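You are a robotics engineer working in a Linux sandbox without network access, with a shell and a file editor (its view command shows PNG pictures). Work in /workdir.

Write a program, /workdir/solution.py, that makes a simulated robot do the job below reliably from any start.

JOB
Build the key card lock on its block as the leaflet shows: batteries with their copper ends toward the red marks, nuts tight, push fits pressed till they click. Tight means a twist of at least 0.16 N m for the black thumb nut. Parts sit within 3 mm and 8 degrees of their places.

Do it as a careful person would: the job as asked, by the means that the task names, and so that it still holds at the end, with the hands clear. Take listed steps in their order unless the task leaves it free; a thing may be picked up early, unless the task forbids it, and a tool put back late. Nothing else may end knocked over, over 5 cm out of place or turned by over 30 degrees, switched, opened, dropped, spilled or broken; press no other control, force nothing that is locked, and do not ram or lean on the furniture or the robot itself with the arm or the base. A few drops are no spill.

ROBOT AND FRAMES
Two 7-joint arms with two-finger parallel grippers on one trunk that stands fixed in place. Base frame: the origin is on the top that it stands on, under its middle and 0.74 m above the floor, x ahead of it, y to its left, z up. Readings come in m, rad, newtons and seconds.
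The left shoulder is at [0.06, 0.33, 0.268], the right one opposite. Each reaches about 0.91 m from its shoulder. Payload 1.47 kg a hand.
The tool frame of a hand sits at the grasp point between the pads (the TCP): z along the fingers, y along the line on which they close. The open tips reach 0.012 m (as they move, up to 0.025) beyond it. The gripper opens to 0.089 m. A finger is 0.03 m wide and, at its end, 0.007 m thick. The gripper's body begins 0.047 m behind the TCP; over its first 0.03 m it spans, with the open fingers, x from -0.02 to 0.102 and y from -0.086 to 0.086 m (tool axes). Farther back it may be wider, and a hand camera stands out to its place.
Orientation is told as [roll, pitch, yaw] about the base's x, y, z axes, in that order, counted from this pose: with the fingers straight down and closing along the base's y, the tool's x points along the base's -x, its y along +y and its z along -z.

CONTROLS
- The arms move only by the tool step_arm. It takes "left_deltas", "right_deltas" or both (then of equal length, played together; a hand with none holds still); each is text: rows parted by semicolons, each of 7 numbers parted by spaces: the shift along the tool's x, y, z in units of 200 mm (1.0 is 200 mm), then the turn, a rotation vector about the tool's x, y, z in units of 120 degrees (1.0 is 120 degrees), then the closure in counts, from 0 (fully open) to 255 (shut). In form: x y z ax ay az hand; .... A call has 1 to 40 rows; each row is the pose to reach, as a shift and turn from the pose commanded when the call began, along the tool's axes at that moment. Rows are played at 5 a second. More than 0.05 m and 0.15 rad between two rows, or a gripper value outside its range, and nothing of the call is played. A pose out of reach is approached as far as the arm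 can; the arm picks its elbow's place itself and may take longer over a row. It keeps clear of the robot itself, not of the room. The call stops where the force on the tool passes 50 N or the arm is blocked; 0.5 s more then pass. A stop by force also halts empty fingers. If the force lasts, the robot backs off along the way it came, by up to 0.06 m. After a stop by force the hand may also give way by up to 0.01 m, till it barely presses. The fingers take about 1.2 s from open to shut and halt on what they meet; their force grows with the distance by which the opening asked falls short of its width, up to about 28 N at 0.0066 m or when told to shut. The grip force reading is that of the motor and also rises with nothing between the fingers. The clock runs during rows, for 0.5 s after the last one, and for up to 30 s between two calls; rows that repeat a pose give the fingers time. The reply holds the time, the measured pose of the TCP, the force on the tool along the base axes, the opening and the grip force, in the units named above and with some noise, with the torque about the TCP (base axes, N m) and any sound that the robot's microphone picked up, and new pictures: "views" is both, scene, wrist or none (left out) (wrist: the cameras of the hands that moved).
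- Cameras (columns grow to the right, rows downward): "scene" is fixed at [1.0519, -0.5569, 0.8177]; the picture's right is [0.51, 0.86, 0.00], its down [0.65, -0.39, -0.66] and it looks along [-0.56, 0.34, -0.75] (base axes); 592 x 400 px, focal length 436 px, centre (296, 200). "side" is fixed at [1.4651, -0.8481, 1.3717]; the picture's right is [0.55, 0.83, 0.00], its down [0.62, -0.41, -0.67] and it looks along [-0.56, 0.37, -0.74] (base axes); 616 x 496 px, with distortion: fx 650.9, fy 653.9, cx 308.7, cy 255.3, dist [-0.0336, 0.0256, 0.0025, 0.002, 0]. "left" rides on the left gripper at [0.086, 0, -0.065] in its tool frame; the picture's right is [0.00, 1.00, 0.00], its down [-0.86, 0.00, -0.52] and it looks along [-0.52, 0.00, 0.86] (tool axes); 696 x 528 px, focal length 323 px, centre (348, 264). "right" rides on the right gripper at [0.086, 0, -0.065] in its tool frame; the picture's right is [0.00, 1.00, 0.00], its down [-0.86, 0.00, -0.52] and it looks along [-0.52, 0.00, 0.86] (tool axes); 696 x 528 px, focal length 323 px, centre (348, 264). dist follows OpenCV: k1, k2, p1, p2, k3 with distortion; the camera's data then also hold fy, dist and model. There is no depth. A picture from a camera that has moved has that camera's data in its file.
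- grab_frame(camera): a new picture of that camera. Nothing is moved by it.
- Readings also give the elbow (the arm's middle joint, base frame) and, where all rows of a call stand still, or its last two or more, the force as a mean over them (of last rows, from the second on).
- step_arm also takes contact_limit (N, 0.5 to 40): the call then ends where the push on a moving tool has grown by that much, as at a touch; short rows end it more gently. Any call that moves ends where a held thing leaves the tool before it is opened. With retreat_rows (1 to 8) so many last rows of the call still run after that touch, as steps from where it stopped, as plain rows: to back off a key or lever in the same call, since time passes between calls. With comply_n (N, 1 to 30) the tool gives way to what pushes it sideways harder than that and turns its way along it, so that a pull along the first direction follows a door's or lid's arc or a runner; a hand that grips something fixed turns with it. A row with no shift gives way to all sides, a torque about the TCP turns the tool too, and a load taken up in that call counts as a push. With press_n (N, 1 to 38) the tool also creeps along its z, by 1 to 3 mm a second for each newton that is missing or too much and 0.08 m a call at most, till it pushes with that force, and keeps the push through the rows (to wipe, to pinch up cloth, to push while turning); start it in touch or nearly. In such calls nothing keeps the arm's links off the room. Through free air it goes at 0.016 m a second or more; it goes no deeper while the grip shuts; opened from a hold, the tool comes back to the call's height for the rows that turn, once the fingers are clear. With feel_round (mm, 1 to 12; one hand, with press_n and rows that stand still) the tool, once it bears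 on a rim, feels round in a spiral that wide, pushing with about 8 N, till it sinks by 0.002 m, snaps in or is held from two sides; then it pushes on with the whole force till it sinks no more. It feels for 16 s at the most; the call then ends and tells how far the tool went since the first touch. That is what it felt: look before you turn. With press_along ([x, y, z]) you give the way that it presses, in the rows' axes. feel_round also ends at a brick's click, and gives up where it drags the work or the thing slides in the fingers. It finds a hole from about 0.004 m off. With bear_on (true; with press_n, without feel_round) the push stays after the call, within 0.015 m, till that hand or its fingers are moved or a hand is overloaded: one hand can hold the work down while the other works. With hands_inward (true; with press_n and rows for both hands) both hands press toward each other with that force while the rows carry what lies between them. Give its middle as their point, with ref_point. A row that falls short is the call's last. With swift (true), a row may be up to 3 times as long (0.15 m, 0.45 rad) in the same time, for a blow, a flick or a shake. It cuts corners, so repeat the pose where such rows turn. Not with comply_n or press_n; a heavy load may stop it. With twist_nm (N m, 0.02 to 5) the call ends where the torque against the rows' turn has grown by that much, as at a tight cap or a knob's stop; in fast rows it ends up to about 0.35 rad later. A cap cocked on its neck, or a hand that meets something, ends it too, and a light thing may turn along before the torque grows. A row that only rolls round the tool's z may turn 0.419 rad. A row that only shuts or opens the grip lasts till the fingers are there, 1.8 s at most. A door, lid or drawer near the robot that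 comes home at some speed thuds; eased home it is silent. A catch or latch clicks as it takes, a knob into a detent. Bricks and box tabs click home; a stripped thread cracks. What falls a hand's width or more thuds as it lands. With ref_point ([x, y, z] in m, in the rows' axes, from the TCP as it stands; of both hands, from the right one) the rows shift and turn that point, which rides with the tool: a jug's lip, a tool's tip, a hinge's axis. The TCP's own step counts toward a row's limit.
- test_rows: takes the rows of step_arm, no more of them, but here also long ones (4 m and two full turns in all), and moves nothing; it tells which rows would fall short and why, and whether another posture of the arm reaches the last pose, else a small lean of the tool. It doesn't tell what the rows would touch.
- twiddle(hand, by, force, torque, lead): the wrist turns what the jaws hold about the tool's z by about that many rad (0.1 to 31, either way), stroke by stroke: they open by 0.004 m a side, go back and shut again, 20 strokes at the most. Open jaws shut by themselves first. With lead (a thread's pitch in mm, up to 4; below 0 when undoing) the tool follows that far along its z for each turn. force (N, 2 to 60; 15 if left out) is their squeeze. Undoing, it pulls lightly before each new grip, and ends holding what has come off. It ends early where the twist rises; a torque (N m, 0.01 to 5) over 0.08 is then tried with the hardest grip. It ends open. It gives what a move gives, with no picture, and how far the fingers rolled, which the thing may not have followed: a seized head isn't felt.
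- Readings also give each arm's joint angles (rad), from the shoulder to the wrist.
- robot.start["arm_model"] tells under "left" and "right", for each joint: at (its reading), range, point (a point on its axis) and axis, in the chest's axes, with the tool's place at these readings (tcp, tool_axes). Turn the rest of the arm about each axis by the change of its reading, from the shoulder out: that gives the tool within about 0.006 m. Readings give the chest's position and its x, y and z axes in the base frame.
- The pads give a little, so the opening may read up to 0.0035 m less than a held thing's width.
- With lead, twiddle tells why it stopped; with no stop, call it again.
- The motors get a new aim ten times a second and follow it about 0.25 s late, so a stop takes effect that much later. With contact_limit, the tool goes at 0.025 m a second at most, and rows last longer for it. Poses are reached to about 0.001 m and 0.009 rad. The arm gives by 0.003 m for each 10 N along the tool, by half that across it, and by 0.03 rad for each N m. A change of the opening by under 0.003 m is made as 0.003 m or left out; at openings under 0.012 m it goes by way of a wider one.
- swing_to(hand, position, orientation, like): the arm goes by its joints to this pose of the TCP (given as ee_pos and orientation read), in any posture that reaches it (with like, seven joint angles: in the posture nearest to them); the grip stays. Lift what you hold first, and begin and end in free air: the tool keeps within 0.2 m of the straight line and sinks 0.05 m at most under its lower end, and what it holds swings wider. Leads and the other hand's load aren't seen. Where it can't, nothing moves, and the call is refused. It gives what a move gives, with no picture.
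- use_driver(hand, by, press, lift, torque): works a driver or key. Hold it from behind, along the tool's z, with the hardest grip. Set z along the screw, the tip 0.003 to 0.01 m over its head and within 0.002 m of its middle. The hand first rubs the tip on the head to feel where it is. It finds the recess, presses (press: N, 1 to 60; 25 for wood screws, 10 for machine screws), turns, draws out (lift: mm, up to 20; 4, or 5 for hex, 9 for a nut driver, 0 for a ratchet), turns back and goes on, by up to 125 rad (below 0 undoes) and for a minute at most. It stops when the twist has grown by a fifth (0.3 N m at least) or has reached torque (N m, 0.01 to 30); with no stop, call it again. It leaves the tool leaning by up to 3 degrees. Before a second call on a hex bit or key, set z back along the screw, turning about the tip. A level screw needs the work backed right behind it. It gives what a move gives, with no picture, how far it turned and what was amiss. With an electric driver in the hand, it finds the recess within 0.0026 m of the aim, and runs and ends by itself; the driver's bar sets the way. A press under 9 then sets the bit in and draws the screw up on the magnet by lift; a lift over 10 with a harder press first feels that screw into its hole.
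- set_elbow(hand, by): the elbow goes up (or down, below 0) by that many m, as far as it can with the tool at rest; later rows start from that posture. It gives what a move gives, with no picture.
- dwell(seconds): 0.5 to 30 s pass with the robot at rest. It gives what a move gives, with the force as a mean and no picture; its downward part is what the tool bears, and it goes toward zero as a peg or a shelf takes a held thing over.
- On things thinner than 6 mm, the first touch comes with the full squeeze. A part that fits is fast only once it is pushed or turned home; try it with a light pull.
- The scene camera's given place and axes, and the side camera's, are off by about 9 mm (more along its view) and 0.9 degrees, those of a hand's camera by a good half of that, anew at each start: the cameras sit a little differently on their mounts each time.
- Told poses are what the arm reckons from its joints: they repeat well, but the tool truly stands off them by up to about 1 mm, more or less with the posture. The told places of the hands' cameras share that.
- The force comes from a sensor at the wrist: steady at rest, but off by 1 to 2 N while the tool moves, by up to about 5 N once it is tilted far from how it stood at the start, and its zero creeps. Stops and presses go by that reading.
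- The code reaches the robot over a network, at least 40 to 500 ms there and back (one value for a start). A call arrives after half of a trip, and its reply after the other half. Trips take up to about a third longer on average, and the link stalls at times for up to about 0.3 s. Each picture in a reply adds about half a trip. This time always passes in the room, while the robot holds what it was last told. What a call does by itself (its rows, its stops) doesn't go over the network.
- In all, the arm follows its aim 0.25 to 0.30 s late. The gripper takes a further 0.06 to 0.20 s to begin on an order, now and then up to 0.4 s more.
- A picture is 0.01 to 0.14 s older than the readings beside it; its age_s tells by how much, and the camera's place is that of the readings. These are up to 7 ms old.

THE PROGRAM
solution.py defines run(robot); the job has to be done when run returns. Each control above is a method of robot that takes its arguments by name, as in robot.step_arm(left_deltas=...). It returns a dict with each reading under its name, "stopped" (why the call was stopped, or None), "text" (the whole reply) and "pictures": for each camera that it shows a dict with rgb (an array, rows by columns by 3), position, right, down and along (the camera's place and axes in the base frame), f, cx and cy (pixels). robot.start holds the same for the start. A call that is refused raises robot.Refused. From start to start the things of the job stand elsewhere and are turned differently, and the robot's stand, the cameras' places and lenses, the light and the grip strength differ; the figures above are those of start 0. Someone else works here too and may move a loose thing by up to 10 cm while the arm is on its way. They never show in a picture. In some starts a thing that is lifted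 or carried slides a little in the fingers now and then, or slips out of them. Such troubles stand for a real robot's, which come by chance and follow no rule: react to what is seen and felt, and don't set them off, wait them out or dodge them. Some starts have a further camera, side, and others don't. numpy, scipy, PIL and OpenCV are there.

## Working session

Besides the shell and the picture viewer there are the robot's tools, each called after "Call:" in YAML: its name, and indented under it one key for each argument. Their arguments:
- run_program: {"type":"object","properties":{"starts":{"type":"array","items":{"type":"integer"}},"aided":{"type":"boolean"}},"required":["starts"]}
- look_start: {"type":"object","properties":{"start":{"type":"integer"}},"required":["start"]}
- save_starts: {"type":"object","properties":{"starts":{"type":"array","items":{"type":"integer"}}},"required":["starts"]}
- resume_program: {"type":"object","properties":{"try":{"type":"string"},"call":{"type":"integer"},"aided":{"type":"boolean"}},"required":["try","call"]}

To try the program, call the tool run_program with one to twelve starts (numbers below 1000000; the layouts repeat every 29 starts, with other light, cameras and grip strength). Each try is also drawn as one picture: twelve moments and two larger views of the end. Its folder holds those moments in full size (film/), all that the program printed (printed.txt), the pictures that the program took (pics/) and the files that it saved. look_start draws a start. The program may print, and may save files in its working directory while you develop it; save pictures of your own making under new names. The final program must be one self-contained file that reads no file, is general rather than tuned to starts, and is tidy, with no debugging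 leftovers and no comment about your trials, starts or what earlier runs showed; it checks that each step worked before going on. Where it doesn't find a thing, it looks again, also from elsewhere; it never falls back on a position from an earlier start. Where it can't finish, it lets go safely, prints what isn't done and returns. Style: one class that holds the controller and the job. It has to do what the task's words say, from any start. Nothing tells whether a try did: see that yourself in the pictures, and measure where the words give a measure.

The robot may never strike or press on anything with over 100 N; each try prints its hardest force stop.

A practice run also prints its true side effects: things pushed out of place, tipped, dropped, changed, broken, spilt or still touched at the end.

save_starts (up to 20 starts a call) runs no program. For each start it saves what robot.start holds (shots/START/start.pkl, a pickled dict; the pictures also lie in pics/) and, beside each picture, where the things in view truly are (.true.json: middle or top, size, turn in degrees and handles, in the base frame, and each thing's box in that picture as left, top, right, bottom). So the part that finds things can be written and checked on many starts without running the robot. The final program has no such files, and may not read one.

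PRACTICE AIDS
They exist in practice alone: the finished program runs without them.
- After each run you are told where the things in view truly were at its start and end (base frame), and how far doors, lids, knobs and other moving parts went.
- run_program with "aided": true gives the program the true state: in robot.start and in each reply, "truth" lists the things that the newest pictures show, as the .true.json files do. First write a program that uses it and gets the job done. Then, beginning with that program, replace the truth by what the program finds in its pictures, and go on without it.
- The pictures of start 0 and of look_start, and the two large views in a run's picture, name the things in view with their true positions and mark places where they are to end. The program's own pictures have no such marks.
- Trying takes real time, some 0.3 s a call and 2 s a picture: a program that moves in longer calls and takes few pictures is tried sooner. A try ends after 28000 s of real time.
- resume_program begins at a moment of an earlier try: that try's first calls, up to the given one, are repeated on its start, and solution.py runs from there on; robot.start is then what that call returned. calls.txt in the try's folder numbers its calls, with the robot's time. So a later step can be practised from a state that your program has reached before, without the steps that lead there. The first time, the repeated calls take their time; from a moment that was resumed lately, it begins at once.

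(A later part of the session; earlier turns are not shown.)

```bash
cd /workdir && cat dev/s1_geo.py dev/s2_kit.py
```

```text
"""Builds the key card lock on its test block.

Every thing of the kit is known by its shape, made of boxes and cylinders. The shapes are matched to the
pictures, first by their colours to find them and then by their edges to measure them. The hand cameras are
calibrated on the block. Lengths are in metres, except in the tables of shapes, which are in millimetres.
"""
from functools import lru_cache
from itertools import islice, product
from types import SimpleNamespace

import cv2
import numpy as np
from scipy.spatial.transform import Rotation

MM = 1e-3
DEG = np.pi / 180
DOWN = np.diag([-1.0, 1.0, -1.0])


# ---------------------------------------------------------------- frames

def rot(vector):
    return cv2.Rodrigues(np.asarray(vector, float))[0]


def rotvec(matrix):
    return Rotation.from_matrix(matrix[:3, :3]).as_rotvec()


def pose(xyz=(0, 0, 0), turn=(0, 0, 0)):
    frame = np.eye(4)
    frame[:3, :3] = turn if np.ndim(turn) == 2 else rot(turn)
    frame[:3, 3] = xyz
    return frame


def flat(x, y, z, yaw=0.0):
    return pose((x, y, z), (0, 0, yaw))


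def inv(frame):
    return pose(-frame[:3, :3].T @ frame[:3, 3], frame[:3, :3].T)


def apply(frame, points):
    return np.asarray(points, float) @ frame[:3, :3].T + frame[:3, 3]


def raised(frame, by):
    return pose((0, 0, by)) @ frame


def yaw_of(frame):
    return np.arctan2(frame[1, 0], frame[0, 0])


def slant(direction):
    """Angle between a direction and straight down."""
    return np.arccos(np.clip(-direction[2] / np.linalg.norm(direction), -1, 1))


def tilt_of(frame):
    return slant(-frame[:3, 2])


def wrap(angle):
    return (angle + np.pi) % (2 * np.pi) - np.pi


def gap(a, b):
    """Distance and angle between two poses."""
    return np.linalg.norm(a[:3, 3] - b[:3, 3]), np.linalg.norm(rotvec(inv(a) @ b))


def between(a, b, share):
    step = inv(a) @ b
    return a @ pose(step[:3, 3] * share, rotvec(step) * share)


# ---------------------------------------------------------------- shapes

# colour facing up, colour facing sideways, and by what factor it may be lighter or darker (metals mirror the room)
PAINT = {
    'mat': ((132, 140, 122), (90, 96, 83), 1.2), 'wood': ((95, 65, 42), (45, 36, 25), 1),
    'plate': ((180, 185, 180), (110, 113, 106), 1), 'black': ((28, 27, 26), (11, 11, 11), 1),
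    'red': ((235, 80, 45), (120, 35, 15), 1), 'white': ((226, 225, 212), (200, 198, 188), 1),
    'blue': ((75, 138, 202), (30, 70, 115), 1), 'copper': ((100, 48, 10), (70, 38, 12), 1.5),
    'green': ((14, 110, 50), (5, 60, 25), 1), 'orange': ((240, 150, 70), (110, 52, 11), 1),
    'steel': ((105, 95, 84), (110, 112, 100), 1.8), 'brass': ((115, 75, 8), (62, 48, 11), 1.5),
    'bronze': ((92, 72, 43), (69, 63, 37), 1.3), 'grey': ((56, 55, 53), (18, 19, 17), 1),
    'pine': ((180, 152, 110), (140, 115, 78), 1), 'hole': ((32, 28, 22), (32, 28, 22), 1),
}
PAINTS = list(PAINT)
FACING_UP, FACING_SIDE, SHINE = (np.array([PAINT[name][k] for name in PAINTS], float) for k in range(3))


def box(x0, x1, y0, y1, z0, z1, paint, weight=1.0):
    """A solid; its weight tells how much its edges count in a fit."""
    low, high = np.sort([[x0, y0, z0], [x1, y1, z1]], axis=0) * MM
    return low, high, -1, PAINTS.index(paint), weight


def cylinder(axis, u, v, radius, start, end, paint, weight=1.0):
    low, high = [u - radius, v - radius], [u + radius, v + radius]
    low.insert(axis, start)
    high.insert(axis, end)
    return np.array(low) * MM, np.array(high) * MM, axis, PAINTS.index(paint), weight


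def rim(x0, x1, y, wall, z0, z1, paint, weight=1.0):
    return [box(x0, x0 + wall, -y, y, z0, z1, paint, weight), box(x1 - wall, x1, -y, y, z0, z1, paint, weight),
            box(x0, x1, -y, wall - y, z0, z1, paint, weight), box(x0, x1, y - wall, y, z0, z1, paint, weight)]


def make_shape(solids, spacing=1.2 * MM):
    """A rigid thing, with points spread along the sharp edges of its solids."""
    low, high, axis, paint, weight = (np.array(column) for column in zip(*solids))
    mid, half, centre = (low + high) / 2, (high - low) / 2, (low.min(0) + high.max(0)) / 2
    counts = np.maximum(2, np.round(2 * half / spacing)).astype(int)
    points, tangents, owner, unit = [np.zeros((0, 3))], [np.zeros((0, 3))], [], np.eye(3)
    for k in np.flatnonzero(weight > 0):
        for a in (range(3) if axis[k] < 0 else [axis[k]]):
            b, c = (a + 1) % 3, (a + 2) % 3
            if axis[k] < 0:
                run = spread(counts[k, a]) * half[k, a] * unit[a]
                lines = [(run + sb * half[k, b] * unit[b] + sc * half[k, c] * unit[c], np.tile(unit[a], (len(run), 1)))
                         for sb in (-1, 1) for sc in (-1, 1)]
            else:
                angle = np.pi * spread(3 * counts[k, b] + 4)
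                ring = half[k, b] * (np.cos(angle) * unit[b] + np.sin(angle) * unit[c])
                lines = [(ring + side * half[k, a] * unit[a], np.cos(angle) * unit[c] - np.sin(angle) * unit[b])
                         for side in (-1, 1)]
            for line, tangent in lines:
                points.append(mid[k] + line)
                tangents.append(tangent)
                owner += [k] * len(line)
    points, signs = np.vstack(points), np.array(list(product((-1, 1), repeat=3)))
    corners = (mid[axis < 0, None] + half[axis < 0, None] * signs).reshape(-1, 3)
    return SimpleNamespace(solids=solids, mid=mid, half=half, axis=axis, paint=paint, weight=weight, counts=counts,
                           low=low.min(0), high=high.max(0), centre=centre, radius=np.linalg.norm(high.max(0) - centre),
                           points=points, tangents=np.vstack(tangents), owner=np.array(owner, int),
                           outline=np.vstack([corners, points[::len(points) // 250 + 1]]))


def spread(count):
    return ((np.arange(count) + 0.5) / count * 2 - 1)[:, None]


def edge_points(shape, eye):
    """Points on the sharp edges and on the outlines of the cylinders as seen from eye."""
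    points, tangents, owner = [shape.points], [shape.tangents], [shape.owner]
    for k in np.flatnonzero((shape.weight > 0) & (shape.axis >= 0)):
        a = shape.axis[k]
        along, count = np.eye(3)[a], shape.counts[k, a]
        out = (eye - shape.mid[k]) * (1 - along)
        ratio = shape.half[k, (a + 1) % 3] / (np.linalg.norm(out) + 1e-9)
        cos = min(1.0, ratio)
        for side in (-1, 1):
            outline = (cos * out + side * np.sqrt(1 - cos * cos) * np.cross(along, out)) * ratio
            points.append(shape.mid[k] + outline + spread(count) * shape.half[k, a] * along)
            tangents.append(np.tile(along, (count, 1)))
            owner.append(np.full(count, k))
    return np.vstack(points), np.vstack(tangents), np.concatenate(owner)


def cast(shape, eye, rays):
    """Distance, solid and surface normal at which each unit ray from eye first meets the shape."""
    best, which, normal = np.full(len(rays), np.inf), np.zeros(len(rays), int), np.zeros((len(rays), 3))
    for k, axis in enumerate(shape.axis):
        to, half = shape.mid[k] - eye, shape.half[k]
        near = np.flatnonzero(to @ to - np.maximum(rays @ to, 0) ** 2 <= half @ half)
        if not len(near):
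            continue
        ray = rays[near] + 1e-12
        enter, leave = (to - np.sign(ray) * half) / ray, (to + np.sign(ray) * half) / ray
        b, c = (axis + 1) % 3, (axis + 2) % 3
        if axis >= 0:
            square, dot = ray[:, b] ** 2 + ray[:, c] ** 2, ray[:, b] * to[b] + ray[:, c] * to[c]
            rest = dot * dot - square * (to[b] ** 2 + to[c] ** 2 - half[b] ** 2)
            root = np.sqrt(np.maximum(rest, 0))
            enter[:, b] = enter[:, c] = np.where(rest > 0, (dot - root) / square, np.inf)
            leave[:, b] = leave[:, c] = (dot + root) / square
        distance, face = enter.max(1), enter.argmax(1)
        hit = (distance < leave.min(1)) & (distance > 0) & (distance < best[near])
        distance, face, ray, near = distance[hit], face[hit], ray[hit], near[hit]
        facing = -np.eye(3)[face] * np.sign(ray)
        if axis >= 0:
            outward = (ray * distance[:, None] - to) * (1 - np.eye(3)[axis]) / half[b]
            facing = np.where((face == axis)[:, None], facing, outward)
        best[near], which[near], normal[near] = distance, k, facing
    return best, which, normal


def distances(scene, points, beyond=0.08):
    """Signed distance of each point from the nearest thing of a scene, a list of (shape, pose)."""
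    least = np.full(len(points), beyond)
    for shape, frame in scene:
        local = apply(inv(frame), points)
        near = np.flatnonzero((np.maximum(shape.low - local, local - shape.high) < beyond).all(1))
        offset = np.abs(local[near, None] - shape.mid)
        out = offset - shape.half
        for k in np.flatnonzero(shape.axis >= 0):
            b, c = (shape.axis[k] + 1) % 3, (shape.axis[k] + 2) % 3
            out[:, k, b], out[:, k, c] = np.hypot(offset[:, k, b], offset[:, k, c]) - shape.half[k, b], -1
        signed = np.linalg.norm(np.maximum(out, 0), axis=2) + np.minimum(out.max(2), 0)
        least[near] = np.minimum(least[near], signed.min(1))
    return least


def outline(scene):
    return np.vstack([apply(frame, shape.outline) for shape, frame in scene])


def riding(load, tool):
    return [(shape, tool @ frame) for shape, frame in load]


def clearance(scene, other):
    return min(distances(scene, outline(other)).min(), distances(other, outline(scene)).min())


# ---------------------------------------------------------------- the kit and the gripper

MAT = (-0.395, 0.395), (-0.235, 0.085)
MAT_TOP = 0.008
BOTH = (-1, 1)
GOLDEN_ANGLE = 137.5 * DEG
STUDS = (-149.1, 39)
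PITCH = 0.8 * MM
THREAD = 6 * 2 * np.pi
DROOP = pose((0, -2.5 * MM, 0.8 * MM), (6 * DEG, 0, 0))

BLOCK = make_shape([
    box(-179.4, 179.4, -47.35, 47.35, 0, 39.9, 'wood', 0.3), box(-157.8, 157.8, -25, 25, 39.9, 43.2, 'plate', 0.6),
    *rim(-140.2, -14.3, 23.6, 3.5, 43.2, 47, 'plate', 0.5), *rim(16.2, 27.85, 15.2, 2.7, 43.2, 50.05, 'black', 2),
    *rim(46.2, 67.85, 18.9, 2.5, 43.2, 47.5, 'plate'), cylinder(2, 99, 0, 16.3, 43.2, 46.7, 'plate'),
    *[cylinder(2, -2, 16 * side, 2.7, 43.2, 49.9, 'brass') for side in BOTH],
    *[cylinder(2, 78.6, 7.15 * side, 1.9, 43.2, 54.8, 'plate') for side in BOTH],
    *[cylinder(2, x, 0, 4.4, 43.2, 71, 'plate') for x in STUDS],
    *[cylinder(2, x, 0, 2.35, 71, 84.5, 'steel') for x in STUDS], cylinder(2, 138, 0, 2.95, 43.2, 82.4, 'steel')])

SHAPES = {
    'holder': make_shape([
        box(-59.3, 59.3, -19.5, 19.5, 0, 3.7, 'black'), box(-2, 2, -19.5, 19.5, 0, 15.1, 'black'),
        box(-59.3, 59.3, -0.9, 0.9, 0, 10, 'black'), box(54.7, 59.3, -19.5, 19.5, 15.1, 15.4, 'red'),
        *[box(54.7 * end, 59.3 * end, -19.5, 19.5, 0, 15.1, 'black') for end in BOTH],
        *[box(x0, x1, 17.2 * side, 19.5 * side, 0, 10.3, 'black') for side in BOTH
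          for x0, x1 in ((-59.3, -41), (-16.4, 16.4), (41, 59.3))],
        *[box(x - dx, x + dx, 9.05 * side - dy, 9.05 * side + dy, 3.7, top, paint) for side in BOTH
          for x in (-16.1, 41) for dx, dy, top, paint in ((8, 4.35, 3.75, 'red'), (4, 1, 3.8, 'white'),
                                                          (1, 4, 3.8, 'white'))],
        *[box(x - 3.5, x + 3.5, 8.05 * side, 10.05 * side, 3.7, 3.8, 'white') for side in BOTH
          for x in (-43.2, 13.9)]]),
    'battery': make_shape([
        cylinder(0, 0, 7.1, 6.85, -24.8, 10, 'blue'), cylinder(0, 0, 7.1, 6.85, 10, 22.3, 'copper'),
        cylinder(0, 0, 7.1, 6.7, 22.3, 23.05, 'blue', 0.3), cylinder(0, 0, 7.1, 2.5, 23.05, 24.8, 'steel', 0)]),
    'reader': make_shape([
        box(-17.9, 17.9, -20.9, 20.9, 8.2, 9.8, 'green'), box(-14.9, 4.6, -10.85, 10.85, 9.8, 20.6, 'steel'),
        box(8.5, 13.5, -12, 12, 2, 8.2, 'black', 0),
        *[box(x - 2.5, x + 2.5, 14 * side, 18 * side, 9.8, 11, 'black') for side in BOTH for x in (-10.6, -1.6)]]),
    'motor': make_shape([
        box(-7.9, 7.9, -16, 16, 0, 3.2, 'orange'), box(-7.95, 7.95, -16, -4.1, 3.2, 17.5, 'orange'),
        box(-7, 7, -4.1, 15, 3.2, 14.8, 'steel', 0.2)]),
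    'follower': make_shape([
        cylinder(2, 0, 0, 12.8, 0, 13, 'brass'), box(-23.8, -11.5, -3.85, 3.85, 5, 13, 'brass', 2),
        box(-4.1, 4.1, -4.1, 4.1, -0.02, 13.02, 'hole', 0.5)]),
    'spindle': make_shape([box(-4, 4, -4, 4, 0, 50.1, 'steel'), cylinder(2, 0, 0, 8.3, 22.4, 26.1, 'steel')]),
    'cover': make_shape([
        box(-161.9, 161.9, -28.85, 28.85, 0, 34.1, 'bronze'), box(-79.9, 9.8, -21.8, 21.8, 34, 34.5, 'black'),
        cylinder(2, -35, 0, 5.85, 34, 34.55, 'white'), box(-73, -70.8, -9, 9, 34, 34.55, 'green'),
        *[cylinder(2, x, 0, radius, 34, 34.12, 'black') for x, radius in zip((*STUDS, 99, 138), (3.3, 3.3, 6.5, 3.9))]]),
    'nut': make_shape([cylinder(2, 0, 0, 11.15, 0, 11.2, 'grey'), cylinder(2, 0, 0, 9.1, 11.2, 13.7, 'grey')]),
    'turn': make_shape([cylinder(2, 0, 0, 12.85, 0, 8.9, 'steel'), box(-12.55, 12.55, -3.25, 3.25, 8.9, 22.5, 'steel')]),
    'lever': make_shape([cylinder(2, 0, 0, 11.9, 0, 19, 'steel'), cylinder(2, 0, 0, 10, 19, 42.3, 'steel'),
                         cylinder(1, 0, 33, 9, -107.2, 0, 'steel')]),
}

# the wooden rests on which some parts lie ready, in the frames of these parts
RESTS = {
    'battery': make_shape([box(15 * end, 23 * end, 7.8 * side, 10.7 * side, 0, 3, 'pine', 0.1)
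                           for end in BOTH for side in BOTH]),
    'reader': make_shape([box(x - 3, x + 3, -15, 15, 0, 8, 'pine', 0.1) for x in (-14.3, 3.7)]),
    'spindle': make_shape([box(-10.7, 10.7, -10.7, 10.7, 0, 18, 'pine')]),
    'lever': make_shape([box(-15, 15, -99, -87, 0, 24, 'pine', 0.1)]),
}
ON_RESTS = {name: make_shape(SHAPES[name].solids + rest.solids) for name, rest in RESTS.items()}


def without_rests(scene, name):
    return [(shape, frame) for shape, frame in scene if shape is not RESTS.get(name)]


# the room behind the block that is left to the leaflet on its stand, in the block's frame
LEAFLET = make_shape([box(-420, 420, 100 + 0.56 * z, 440, z - 8, z + 22, 'white') for z in range(0, 270, 30)], 25 * MM)
COLUMN = make_shape([cylinder(2, 0, 0, 70, 0, 330, 'white')], 15 * MM)


def grip(closing, *bounds, spin=None, cost=0):
    """The pads meet the faces of a box that lie across the closing axis; they may be spun about a round axis."""
    low, high = np.sort(np.reshape(bounds, (3, 2))).T * MM
    half = (high - low) / 2 * (1 - np.eye(3)[closing])
    patch = np.stack(np.meshgrid(*(np.linspace(-size, size, 7 if size else 1) for size in half)), -1).reshape(-1, 3)
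    return SimpleNamespace(centre=(low + high) / 2, width=(high - low)[closing], closing=np.eye(3)[closing],
                           patch=patch, spin=None if spin is None else np.eye(3)[spin], cost=cost)


def kind(seats, floor, entry, entered, grips, spare, button=None, alike=(2, 1), sprung=0, slack=9, lean=61):
    """How a kind of part goes on.

    The fingertips stay above floor. The part can first meet its seat when it is entry above it, and it has found
    its way in once it is less than entered above it. The spare grips only serve to right a part or to free it.
    A push fit is pressed at its button, and springs may hold it up by sprung till then. alike is an axis and the
    number of turns about it after which the part is the same. To let go of it, the fingers open by slack.
    At the seat, the tool slants by less than lean."""
    return SimpleNamespace(seats=[pose(np.array(seat) * MM) for seat in seats], grips=grips, spare=spare, floor=floor * MM,
                           entry=entry * MM, entered=entered * MM, button=button and np.array(button) * MM,
                           alike=[rot(np.eye(3)[alike[0]] * 2 * np.pi * k / alike[1]) for k in range(alike[1])],
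                           yaws=alike[1] if alike[0] == 2 else 1, sprung=sprung * MM, slack=slack * MM, lean=lean * DEG)


# in the order of the leaflet
KINDS = {
    'holder': kind([(-77, 0, 43.2)], floor=5, entry=4, entered=2.4, button=(0, 0, 15.1),
                   grips=[grip(1, -12, 12, -19.6, 19.6, 7, 15)],
                   spare=[grip(0, -2, 2, -12, 12, 12, 15, cost=2), grip(2, -2, 2, -17, 17, 0, 15.1),
                          *(grip(1, 44 * end, 58 * end, -19.6, 19.6, 7, 15) for end in BOTH)]),
    'battery': kind([(-77 + x, y, 47) for y in (-9.05, 9.05) for x in (-28.4, 28.4)], floor=-3, entry=12, entered=8.5,
                    button=(0, 0, 13.6), alike=(0, 24), sprung=7.5, slack=5,
                    grips=[grip(1, -7, 7, -6.9, 6.9, 7, 7, spin=0)], spare=[grip(0, -24.8, 24.8, -1.5, 1.5, 5.5, 8.5)]),
    'reader': kind([(11, 0, 42)], floor=3.8, entry=8, entered=6.7, button=(0, 0, 20.6),
                   grips=[grip(1, 4, 18, -20.9, 20.9, 7, 9.8)],
                   spare=[grip(1, -14, 4, -10.85, 10.85, 14, 20), grip(0, -14.9, 4.6, -10, 10, 14, 20),
                          grip(1, -18, -4, -20.9, 20.9, 8, 10)]),
    'motor': kind([(57, 0, 43.2)], floor=6, entry=5, entered=1.9, button=(0, -9, 17.5),
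                  grips=[grip(1, -7, 7, -16, 16, 9, 15)],
                  spare=[grip(1, -7, 7, -16, 16, 0, 8), grip(0, -7.95, 7.95, -15, -3, 2, 16)]),
    'follower': kind([(99, 0, 43.2)], floor=4.5, entry=7, entered=1, grips=[grip(1, 0, 0, -12.9, 12.9, 6, 13)],
                     spare=[grip(1, 0, 0, -12.9, 12.9, 1, 12, spin=2), grip(2, -10, 10, -10, 10, 0, 13)]),
    'spindle': kind([(99, 0, 43.2)], floor=15, entry=14, entered=4, alike=(2, 4),
                    grips=[grip(axis, -4, 4, -4, 4, 32, 50) for axis in (0, 1)],
                    spare=[grip(1, 0, 0, -8.3, 8.3, 22.4, 26.1, spin=2), grip(2, -3, 3, -3, 3, 0, 50.5, cost=4)]),
    'cover': kind([(0, 0, 40)], floor=8, entry=55, entered=1.2, grips=[grip(1, -12, 12, -29, 29, 14, 32)],
                  spare=[grip(1, -12, 12, -29, 29, 2, 20), grip(2, -12, 12, -29, 29, 0, 34)]),
    'nut': kind([(x, 0, 74) for x in STUDS], floor=3.5, entry=11, entered=6.5, alike=(2, 12), lean=1,
                grips=[grip(1, 0, 0, -10.9, 10.9, 5, 11.5, spin=2)],
                spare=[grip(1, 0, 0, -10.9, 10.9, 0, 6, spin=2), grip(2, -8, 8, -8, 8, 0, 13.7)]),
    'turn': kind([(138, 0, 74.5)], floor=10.5, entry=9, entered=5, button=(0, 0, 22.5), alike=(2, 2),
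                 grips=[grip(1, -12, 12, -4, 4, 13, 23)], spare=[grip(0, -12.8, 12.8, -2, 2, 3, 20)]),
    'lever': kind([(99, 0, 74.5)], floor=6, entry=20, entered=8, button=(0, 0, 42.3), lean=91,
                  grips=[grip(0, -8.8, 8.8, y - 12, y + 12, 33, 33, spin=1, cost=cost) for y, cost in ((-29, 0), (-60, 3))],
                  spare=[grip(1, 0, 0, -11.9, 11.9, 2, 14)]),
}
EASIEST_SEEN_FIRST = 'cover', 'holder', 'lever', 'battery', 'reader', 'motor', 'follower', 'nut', 'turn', 'spindle'


def margin(block, points):
    """How far these points lie inside the mat's edge."""
    return ((MAT - apply(inv(block), points)[..., :2, None]) * BOTH).min((-2, -1))


def heights(block, points):
    """How high these points are above the mat or, beside it, above the table."""
    return points[:, 2] - MAT_TOP * (block is None or margin(block, points) > -MM)


def ground_gap(shape, frame):
    return apply(frame, shape.outline)[:, 2].min() - MAT_TOP


def on_mat(shape, frame):
    return raised(frame, -ground_gap(shape, frame))


def lie(name, up):
    """The pose in which a part rests on the bare mat with this direction of its own upward."""
    turned = pose(turn=Rotation.align_vectors([(0, 0, 1)], [up])[0].as_matrix()) @ pose(-SHAPES[name].centre)
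    return on_mat(SHAPES[name], turned)


# how parts can lie when they are off their rests or have fallen over, the most upright first
UPWARD = {
    'holder': [(0, 0, 1), (0, 1, 0), (0, -1, 0)], 'reader': [(0.23, 0, 0.97), (0.97, 0, -0.25), (0, 0, -1)],
    'motor': [(0, 0, 1), (1, 0, 0), (-1, 0, 0), (0, -0.14, -1)], 'follower': [(0, 0, 1), (-1, 0, 0), (0, 0, -1)],
    'spindle': [(0, 0, 1), (1, 0, 0)], 'nut': [(0, 0, 1), (1, 0, 0), (0, 0, -1)], 'turn': [(0, 0, 1), (0, 0.82, -0.58)],
    'cover': [(0, 0, 1), (0, 1, 0), (0, -1, 0), (0, 0, -1)], 'lever': [(0, 0.24, 0.97), (1, 0.02, 0), (-1, 0.02, 0), (0, 0, -1)]}
LIES = {name: [lie(name, up) for up in UPWARD.get(name, [(0, 0, 1)])] for name in KINDS}


def settled(name, frame):
    """A part's pose, turned about its middle into the nearest of the ways in which it can lie."""
    ups = [frame[:3, :3] @ alike @ rest[2, :3] for rest in LIES[name] for alike in KINDS[name].alike]
    turn = Rotation.align_vectors([(0, 0, 1)], [max(ups, key=lambda up: up[2])])[0].as_matrix()
    middle = apply(frame, SHAPES[name].centre)
    return pose(middle, turn) @ pose(-middle) @ frame


def toppling(name, rest, up):
    """Poses between a way to lie and another upward direction, from which a part topples into that way to lie."""
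    axis = np.cross(rest[2, :3], up)
    for angle in np.array([15, 25, 35, 45]) * DEG if abs(up @ rest[2, :3]) < 0.75 else []:
        frame = lie(name, rot(angle * axis / np.linalg.norm(axis)) @ rest[2, :3])
        points = apply(frame, SHAPES[name].outline)
        if points[points[:, 2].argmin()] @ np.cross(frame[:3, :3] @ axis, (0, 0, 1)) < -MM:
            yield frame


def better_lies(name, frame, near_side):
    """Poses in which to set down a part so that it comes to lie more upright than it does, the best first.

    A fallen lever is rolled instead, till that side is up which the hand can get at on the block."""
    up = frame[2, :3]
    if name == 'lever':
        ways = [(near_side, 0.02, 0), (0, 0, -1)] * bool(max(up[2], up[0] * near_side) < 0.9)
        return [lie(name, way) for way in ways if up @ way < 0.9]
    return [halt for rest in LIES[name] if rest[2, 2] > up[2] + 0.02 for halt in (rest, *toppling(name, rest, up))]


def yaws_alike(name, frame):
    """In how many turns about the vertical a part that lies so looks the same."""
    return KINDS[name].yaws if abs(frame[2, 2]) > 0.99 else 1


FULL_OPENING = 0.0888
CAMERA = pose((0.086, 0, -0.065), np.array([[0, -0.855, -0.518], [1, 0, 0], [0, -0.518, 0.855]]))
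CAMERA_LEAN = 31.2 * DEG


def tip_reach(opening):
    """How far the fingertips, which swing on links, stand beyond the tool's point at this opening."""
    return np.sqrt(0.055 ** 2 - (opening / 2 - 0.009) ** 2) - 0.0296


@lru_cache(maxsize=None)
def gripper_shape(opening_mm):
    y, tip = opening_mm / 2, tip_reach(opening_mm * MM) / MM
    solids = [box(-29, 30, -53, 53, -150, -45, 'white'), box(72, 108, -16, 16, -97, -62, 'black')]
    for s in BOTH:
        solids += [box(-15, 15, s * y, s * (y + 7), tip - 38, tip, 'black'),
                   box(-9, 9, s * (y + 7), s * (y + 12.5), tip - 40, tip - 9, 'black'),
                   box(-15, 15, s * y, s * (y + 22), tip - 70, tip - 36, 'black'),
                   box(-9, 9, s * y, s * (y + 50), tip - 80, tip - 54, 'black')]
    return make_shape(solids, 5 * MM)
```

```bash
cd /workdir && cat dev/s3_vision.py dev/s3b_find.py
```

```text
# ---------------------------------------------------------------- pictures

def make_view(picture, correction=np.eye(4), hides=()):
    """A picture with the pose of its camera; hides lists the things that ride in front of that camera."""
    axes = Rotation.from_matrix(np.array([picture['right'], picture['down'], picture['along']]).T).as_matrix()
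    rgb, f, centre = picture['rgb'], picture['f'], np.array([picture['cx'], picture['cy']]) - 0.5
    if picture.get('dist') is not None:
        lens = np.array([[f, 0, centre[0]], [0, picture.get('fy', f), centre[1]], [0, 0, 1]])
        plain = np.array([[f, 0, centre[0]], [0, f, centre[1]], [0, 0, 1]])
        rgb = cv2.undistort(rgb, lens, np.array(picture['dist'], float), None, plain)
    told = pose(picture['position'], axes)
    return SimpleNamespace(rgb=rgb.astype(np.float32), f=f, centre=centre, told=told, camera=told @ correction,
                           hides=list(hides), blur=None, paints=None)


def project(view, points, camera=None):
    local = apply(inv(view.camera if camera is None else camera), points)
    return local[..., :2] / np.maximum(local[..., 2:], 1e-3) * view.f + view.centre


def rays_of(view, pixels):
    local = np.c_[(pixels - view.centre) / view.f, np.ones(len(pixels))]
    return local @ view.camera[:3, :3].T / np.linalg.norm(local, axis=1)[:, None]


def in_picture(view, pixels, margin=3):
    return ((pixels > margin) & (pixels < np.array(view.rgb.shape[1::-1]) - 1 - margin)).all(-1)


def sample(image, pixels):
    """Values of an image at an array of pixels of shape (n, ..., 2)."""
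    rows = pixels.reshape(len(pixels), -1, 2).astype(np.float32)
    parts = [cv2.remap(image, rows[k:k + 30000], None, cv2.INTER_LINEAR) for k in range(0, len(rows), 30000)]
    return np.concatenate(parts).reshape(pixels.shape[:-1] + image.shape[2:])


def trace(view, pixels, scene):
    """What a scene should show at these pixels: depth, paint, colour and the index of the thing (-1: the mat).

    Seen at a grazing angle, the varnished wood mirrors the mat."""
    eye, rays = view.camera[:3, 3], rays_of(view, pixels)
    depth, paint = np.full(len(rays), np.inf), np.zeros(len(rays), int)
    normals, owner = np.tile((0.0, 0, 1), (len(rays), 1)), np.full(len(rays), -1)
    for index, (shape, frame) in enumerate(scene):
        to = apply(frame, shape.centre) - eye
        near = np.flatnonzero(to @ to - np.maximum(rays @ to, 0) ** 2 <= shape.radius ** 2)
        if len(near):
            distance, which, normal = cast(shape, apply(inv(frame), eye), rays[near] @ frame[:3, :3])
            hit = distance < depth[near]
            near = near[hit]
            depth[near], paint[near], owner[near] = distance[hit], shape.paint[which[hit]], index
            normals[near] = normal[hit] @ frame[:3, :3].T
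    colour = FACING_SIDE[paint] + (FACING_UP - FACING_SIDE)[paint] * np.clip(normals[:, 2:], 0, 1)
    sheen = (1 + (normals * rays).sum(1)) ** 5 * (paint == PAINTS.index('wood'))
    return depth, paint, colour + (FACING_UP[0] - colour) * sheen[:, None], owner


def visible_edges(view, shape, frame, others, most=900, hidden=True):
    """The edge points of a shape that the view should show clearly, with the change of colour across them."""
    eye, scene = view.camera[:3, 3], [(shape, frame), *others, *view.hides * hidden]
    local, tangent, owner = edge_points(shape, apply(inv(frame), eye))
    world = apply(frame, local)
    pixel, depth = project(view, world), np.linalg.norm(world - eye, axis=1)
    keep = np.flatnonzero(in_picture(view, pixel))
    keep = keep[::len(keep) // (5 * most) + 1]
    keep = keep[trace(view, pixel[keep], scene)[0] > depth[keep] - 0.3 * MM]
    run = project(view, world[keep] + tangent[keep] @ frame[:3, :3].T * MM) - pixel[keep]
    length = np.linalg.norm(run, axis=1) + 1e-9
    normal = run[:, ::-1] * (1, -1) / length[:, None]
    probes = pixel[keep, None] + normal[:, None] * np.array([-2.2, -0.7, 0.7, 2.2])[:, None]
    _, paint, colour, seen = trace(view, probes.reshape(-1, 2), scene)
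    paint, colour, seen = paint.reshape(-1, 4), colour.reshape(-1, 4, 3), seen.reshape(-1, 4)
    contrast = np.linalg.norm(colour[:, 2] - colour[:, 1], axis=1)
    clutter = np.linalg.norm(colour[:, [0, 3]] - colour[:, [1, 2]], axis=2).max(1)
    good = (contrast > 14) & (clutter < 0.6 * contrast + 25) & (seen[:, 1:3] == 0).any(1)
    keep, contrast, colour, shine = keep[good], contrast[good], colour[good], SHINE[paint[good], None]
    hues = np.array([colour[:, 2] * shine[:, 2] ** k - colour[:, 1] / shine[:, 1] ** k for k in (-1, 0, 1)])
    facing, normal = np.minimum(1, length[good] * depth[keep] / view.f / MM), normal[good]
    weight = shape.weight[owner[keep]] * facing * np.clip(contrast / 80, 0.4, 1)
    parallel = np.linalg.multi_dot([normal, normal.T * weight, normal]) * normal / (weight.sum() + 1e-9)
    return SimpleNamespace(
        view=view, points=local[keep], pixel=pixel[keep], normal=normal, contrast=contrast,
        hues=(hues / np.linalg.norm(hues, axis=2, keepdims=True)).astype(np.float32),
        brightness=colour.mean((1, 2)), weight=weight * 0.6 / (parallel.sum(1) + 0.1))


def edge_strength(edges, slope):
    """How strongly colour slopes of shape (point, place, 3) resemble the changes that the edges should show."""
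    return np.maximum(slope @ edges.hues.transpose(1, 2, 0), 0).max(-1)


def match_edges(edges, within):
    """Moves each edge point across its edge to the best edge of the picture within about so many pixels."""
    reach = np.ceil(max(3, 2 * within))
    across, offsets = np.arange(-reach - 1, reach + 1.1, 0.5), np.arange(-reach, reach + 0.1, 0.5)
    line = edges.pixel[:, None] + edges.normal[:, None] * across[:, None]
    run = edges.normal[:, None, ::-1] * (1, -1)
    profile = sum(sample(edges.view.rgb, line + run * side) for side in (-1, 0, 1)) / 3
    strength = edge_strength(edges, (profile[:, 4:] + profile[:, 3:-1] - profile[:, 1:-3] - profile[:, :-4]) / 2)
    inner = strength[:, 1:-1]
    crest = (inner >= strength[:, :-2]) & (inner > strength[:, 2:])
    merit = crest * np.sqrt(inner) * np.exp(-0.5 * (offsets[1:-1] / within) ** 2)
    best, rows = merit.argmax(1) + 1, np.arange(len(merit))
    left, top, right = (strength[rows, best + k] for k in (-1, 0, 1))
    offset = offsets[best] + np.clip(0.25 * (right - left) / np.maximum(2 * top - left - right, 1e-6), -0.5, 0.5)
    edges.found = edges.pixel + edges.normal * offset[:, None]
    shade = np.clip((profile.mean((1, 2)) + 15) / (edges.brightness + 15), 0.35, 1)
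    edges.trust = (merit.max(1) > 0) * np.clip((top / shade - 8) / np.minimum(0.25 * edges.contrast + 3, 30), 0, 1)
    return edges


def misses(edges, frame, camera=None):
    return ((project(edges.view, apply(frame, edges.points), camera) - edges.found) * edges.normal).sum(-1)


def robust_step(residuals, weights, sigmas, start, scale):
    """One Gauss-Newton step of a fit that shrugs off outliers; sigmas hold the unknowns near zero."""
    base = residuals(start)
    slopes = np.array([(residuals(start + 1e-5 * unit) - base) / 1e-5 for unit in np.eye(len(start))]).T
    step, prior = np.zeros(len(start)), 1 / np.asarray(sigmas) ** 2
    for _ in range(5):
        weighted = slopes.T * weights / (1 + ((base + slopes @ step) / scale) ** 2)
        step = -np.linalg.solve(weighted @ slopes + np.diag(prior), weighted @ base + prior * start)
    return start + step


ON_TABLE = (0.02, 0.02, 0, 0, 0, 0.5)
FREE = (0.01, 0.01, 0.01, 0.1, 0.1, 0.1)


def fit(views, shape, frame, others=(), sigmas=ON_TABLE, about=None, windows=(4, 2.5, 1.5, 1)):
    """Fits a shape's pose to the edges in the views.

    sigmas tell how far it may shift along and turn about the axes of the frame about (its own, if none is given).
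    The result holds the pose, the share of its edges that were found, and the matched edges."""
    about, sigmas = frame if about is None else about, np.array(sigmas, float)
    free = np.flatnonzero(sigmas)

    def moved(values):
        twist = np.zeros(6)
        twist[free] = values
        return about @ pose(twist[:3], twist[3:]) @ inv(about) @ frame

    def residuals(values):
        at = moved(values)
        return np.concatenate([misses(edges, at) for edges in matched])

    values, matched = np.zeros(len(free)), []
    for within in windows:
        matched = [visible_edges(view, shape, moved(values), others) for view in views]
        matched = [match_edges(edges, within) for edges in matched if len(edges.points) > 12]
        if not matched:
            return SimpleNamespace(frame=frame, share=0.0, matched=[])
        weights = np.concatenate([edges.weight * edges.trust for edges in matched])
        values = robust_step(residuals, weights * 80 / (80 + weights.sum()), sigmas[free], values, 0.6 * within)
    share = weights @ np.exp(-0.5 * residuals(values) ** 2) / sum(edges.weight.sum() for edges in matched)
    return SimpleNamespace(frame=moved(values), share=share, matched=matched)


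def edge_scores(edges, frame, shifts, blur):
    """How much edge weight lies on edges of the blurred picture with frame moved by each shift, and how much is seen."""
    view, blur = edges.view, max(1.0, round(2 * blur) / 2)
    if blur != view.blur:
        soft = cv2.GaussianBlur(view.rgb, (0, 0), blur)
        view.blur, view.slopes = blur, [cv2.Sobel(soft, -1, 1 - k, k, scale=blur / 4) for k in (0, 1)]
    pixels = project(view, apply(frame, edges.points)[:, None] + shifts)
    slope = sum(sample(view.slopes[k], pixels) * edges.normal[:, k, None, None] for k in (0, 1))
    full = np.minimum(0.3 * edges.contrast + 5, 35)[:, None]
    return edges.weight @ np.tanh(edge_strength(edges, slope) / full), edges.weight @ in_picture(view, pixels)


def pixel_size(view, point):
    return np.linalg.norm(point - view.camera[:3, 3]) / view.f


def grid(x, y, step):
    """Level shifts that cover these two ranges."""
    return np.stack(np.meshgrid(*(np.arange(low, high + step / 2, step) for low, high in (x, y)), [0]), -1).reshape(-1, 3)


def seek(view, shape, frame, others, span, turn):
    """The pose within span and turn of frame, level with it, at which the shape's edges lie best in the view."""
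    edges, centre = visible_edges(view, shape, frame, others, most=250), apply(frame, shape.centre)
    if len(edges.points) < 12:
        return frame
    step = max(1.5 * pixel_size(view, centre), span / 12)
    shifts, best, best_score = grid((-span, span), (-span, span), step), frame, -1
    for angle in np.linspace(-turn, turn, 2 * int(np.ceil(turn * shape.radius / (1.5 * step))) + 1):
        turned = pose(centre, (0, 0, angle)) @ pose(-centre) @ frame
        score = edge_scores(edges, turned, shifts, 0.6 * step / pixel_size(view, centre))[0]
        if score.max() > best_score:
            best, best_score = pose(shifts[score.argmax()]) @ turned, score.max()
    return best


def calibrate(matched, frame):
    """The camera's offset on its hand and the block's pose that explain the block's edges in several views."""
    def unpack(values):
        return pose(values[:3], values[3:6]), frame @ flat(values[6], values[7], 0, values[8])

    def residuals(values):
        correction, block = unpack(values)
        return np.concatenate([misses(edges, block, pose(shift) @ edges.view.told @ correction)
                               for edges, shift in zip(matched, values[9:].reshape(-1, 3))])

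    sigmas = [0.005] * 3 + [0.01] * 3 + [0.05, 0.05, 0.2] + [0.15 * MM] * 3 * len(matched)
    weights = np.concatenate([0.2 * edges.weight * edges.trust for edges in matched])
    values = np.zeros(len(sigmas))
    for scale in (10, 3, 1, 0.6):
        values = robust_step(residuals, weights, sigmas, values, scale)
    return unpack(values)


# ---------------------------------------------------------------- finding things by their colours

def tint(rgb):
    """Brightness, redness and blueness, on scales on which a change of the light only adds to them."""
    return (np.log(rgb + 20) @ np.array([[1 / 3, 1, 0], [1 / 3, -1, -1], [1 / 3, 0, 1]])).astype(np.float32)


def mat_tint(view, block):
    """The tint of the mat, which tells what the light is like. Till the block is found, the mat is taken to be the
    greenest of the pale areas."""
    if block is not None:
        pixels = project(view, apply(block, grid(*MAT, 0.005)))
        pixels = pixels[sample(view.clear, pixels) > 0.9]
        if len(pixels) > 30:
            return np.median(tint(sample(view.rgb, pixels)), axis=0)
    areas = tint(cv2.medianBlur(view.rgb.astype(np.uint8), 15)[::4, ::4].reshape(-1, 3).astype(float))
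    areas = areas[(np.abs(areas - (4.8, 0, -0.15)) < (0.8, 0.2, 0.25)).all(1)]
    if len(areas) < 100:
        return tint(FACING_UP[0])
    mat = np.median(areas[np.argsort(areas @ (0, 2, 1))[:len(areas) // 15]], axis=0)
    for _ in range(2):
        mat = np.median(areas[np.argsort(np.linalg.norm((areas - mat)[:, 1:], axis=1))[:len(areas) // 5]], axis=0)
    return mat


def paint_maps(view, block):
    """How likely (0 to 255) each pixel is to show each paint and not the ground, which is pale and smooth."""
    seen = tint(cv2.GaussianBlur(view.rgb, (0, 0), 0.7)) - mat_tint(view, block)
    soft = cv2.GaussianBlur(seen, (0, 0), 1.2)
    rough = cv2.morphologyEx(soft, cv2.MORPH_GRADIENT, np.ones((5, 5))) @ np.float32([1, 2, 2])
    bare = (np.abs(soft - (-0.2, 0.04, 0)) < (0.75, 0.12, 0.2)).all(2) & (rough < 0.18)
    _, labels, stats, _ = cv2.connectedComponentsWithStats(cv2.morphologyEx(np.uint8(bare), cv2.MORPH_OPEN, np.ones((9, 9))))
    bare = np.float32((labels > 0) & (stats[labels, cv2.CC_STAT_AREA] > 2500))[..., None]
    sums = np.dstack([soft * bare, bare])
    sums = cv2.GaussianBlur(sums, (0, 0), 3) + 0.01 * cv2.GaussianBlur(sums, (0, 0), 15)
    ground = sums[..., :3] / (sums[..., 3:] + 1e-5)

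    def nearness(wanted, sigma):
        return 1 / (1 + np.square(np.square(seen - np.float32(wanted)) @ np.float32(1 / sigma ** 2) / 5))

    def painted(colour, shine):
        wanted = tint(colour) - tint(FACING_UP[0])
        hue = np.abs(wanted) * (0, 0.2, 0.3) + 0.12 * np.abs(wanted[1:]).sum() * np.array([0, 1, 1])
        return nearness(wanted, (0.25 * shine ** 0.5, 0.02, 0.03) + hue)

    raised_off = 1 - nearness(ground, np.array([0.08, 0.03, 0.04]))
    return np.array([np.uint8(255 * np.maximum(painted(up, shine), painted(side, shine)) * raised_off)
                     for up, side, shine in zip(FACING_UP, FACING_SIDE, SHINE)])


def uncovered(view, scene):
    """1 at the pixels that show neither a thing of the scene nor the gripper, else 0."""
    height, width = view.rgb.shape[:2]
    pixels = np.stack(np.meshgrid(np.arange(1.5, width, 4), np.arange(1.5, height, 4)), -1)
    free = trace(view, pixels.reshape(-1, 2), [*scene, *view.hides])[3].reshape(pixels.shape[:2]) < 0
    return cv2.resize(cv2.erode(free.astype(np.float32), np.ones((2, 2))), (width, height))


def likeness(views, shape, frame, shifts=np.zeros((1, 3))):
    """How well each paint of a shape shows where it should and not next to that, with frame moved by each shift."""
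    pad = np.array([1, 1, 0]) * (0.004 + 0.04 * shape.radius)
    cloud = np.random.default_rng(0).uniform(shape.low - pad, shape.high + pad, (220, 3))
    agreed, seen = np.zeros(len(shifts)), np.full(len(shifts), 0.1)
    for view in views:
        eye = apply(inv(frame), view.camera[:3, 3])
        rays = (cloud - eye) / np.linalg.norm(cloud - eye, axis=1)[:, None]
        depth, which, _ = cast(shape, eye, rays)
        hit = np.isfinite(depth)
        points = np.where(hit[:, None], eye + rays * np.where(hit, depth, 0)[:, None], cloud)
        paint = np.where(hit, shape.paint[which], 0)
        beside, group = paint[np.where(hit & (paint != paint[:, None]), rays @ rays.T, -1).argmax(1)], hit * (which + 1)
        weight = (np.bincount(group)[group] + 6.0) ** -0.6
        own, other = (part / max(part.sum(), 1e-9) for part in (weight * hit, weight * (beside != paint) * (beside > 0)))
        pixels = np.rint(project(view, apply(frame, points)[:, None] + shifts)).astype(int)
        inside = in_picture(view, pixels, 0)
        columns, rows = np.moveaxis(pixels * inside[..., None], -1, 0)
        clear = view.clear[rows, columns] * inside
        agreed += own @ (view.paints[paint[:, None], rows, columns] * clear)
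        agreed -= other @ (view.paints[beside[:, None], rows, columns] * clear)
        seen += own @ clear
    return agreed / seen / 255


def best_views(views, points, count=3):
    """The views that show these points most clearly and steeply."""
    middle = points.mean(0)
    merits = [sample(view.clear, project(view, points)).mean() * np.cos(slant(middle - view.camera[:3, 3]))
              / np.sqrt(pixel_size(view, middle)) for view in views]
    return [views[k] for k in np.argsort(merits)[::-1][:count] if merits[k] >= 0.5 * max(merits)]


def likely_spots(views, shape, spots):
    """Those of the spots for a shape's biggest solid round which the views show its paints."""
    paints, width, shown, seen = list(set(shape.paint)), 0.7 * (shape.high - shape.low)[:2].min(), 0, 0.2
    for view in views:
        pixels = project(view, spots)
        clear, size = sample(view.clear, pixels), int(width / pixel_size(view, spots.mean(0))) + 1
        shown = shown + clear * sample(cv2.blur(view.paints[paints].max(0), (size, size)), pixels)
        seen = seen + clear
    return spots[shown > 90 * seen]


def read_colours(views, scene, block):
    for view in views:
        view.clear = uncovered(view, scene)
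        if view.paints is None:
            view.paints = paint_maps(view, block)


def judge(views, shape, frame, others, span, turn):
    """Refines a rough pose, and scores it by the edges and the colours that it explains."""
    frame = seek(views[0], shape, frame, others, span, turn)
    about = pose(apply(frame, shape.centre))
    frame = fit(views, shape, frame, others, about=about, windows=(4, 2.5, 1.5, 1)).frame
    fits = [fit([view], shape, frame, others, (MM, MM, 0, 0, 0, 0.03), about, (1.5, 1)) for view in views]
    weights = [sum(edges.weight.sum() for edges in found.matched) + 1e-9 for found in fits]
    share = np.average([found.share for found in fits], weights=weights)
    return SimpleNamespace(frame=frame, share=share, score=share + likeness(views, shape, frame)[0])


def search(views, shape, lie, area, others, count, alike=1):
    """The best matches of a shape that lies so, in any turn, the best first.

    The area is a frame with a range along its x and y. alike counts the turns in which the shape looks the same."""
    if not views:
        return []
    step, core = max(0.0025, 0.06 * shape.radius), apply(lie, shape.mid[shape.half.prod(1).argmax()])
    lie = pose(-core * (1, 1, 0)) @ lie
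    spots = likely_spots(views, shape, apply(area[0], grid(*area[1:], step)) * (1, 1, 0) + core * (0, 0, 1))
    spots = spots[distances(others, spots) > 0.002]
    tiles, found = np.unique(np.floor(spots / max(0.1, shape.radius * 2)), axis=0, return_inverse=True)[1].ravel(), []
    for tile in np.unique(tiles):
        middle = spots[tiles == tile].mean(0)
        shifts = spots[tiles == tile] - middle
        near = best_views(views, middle + (shifts[:, None] + grid((-1, 1), (-1, 1), 1) * shape.radius / 2).reshape(-1, 3))
        for turn in np.linspace(0, 2 * np.pi / alike, int(np.pi / alike * shape.radius / step) + 1, endpoint=False):
            frame = flat(*middle[:2], 0, turn) @ lie
            colour = likeness(near, shape, frame, shifts)
            good = np.flatnonzero(colour > max(0.15, 0.6 * colour.max()))
            matched = [visible_edges(view, shape, frame, [], most=80, hidden=False) for view in near if len(good)]
            scores = [edge_scores(edges, frame, shifts[good], 0.6 * step / pixel_size(edges.view, middle))
                      for edges in matched if len(edges.points) > 12]
            if scores:
                on, seen = np.sum(scores, axis=0)
                score = colour[good] + on / (seen + 3)
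                found += [(score[k], pose(shifts[good[k]]) @ frame, near) for k in np.argsort(-score)[:12]]
    rough = []
    for _, frame, near in sorted(found, key=lambda entry: -entry[0]):
        if len(rough) < count and all(apart(shape, frame, other) > 0.4 * shape.radius or gap(frame, other)[1] > 1.2
                                      for other, _ in rough):
            rough.append((frame, near))
    matches = [judge(near, shape, frame, others, 0.2 * shape.radius, step / shape.radius) for frame, near in rough]
    return sorted(matches, key=lambda match: -match.score)


def apart(shape, frame, other):
    return np.linalg.norm(apply(frame, shape.centre) - apply(other, shape.centre))


def around(point, reach):
    return pose(point), (-reach, reach), (-reach, reach)
```

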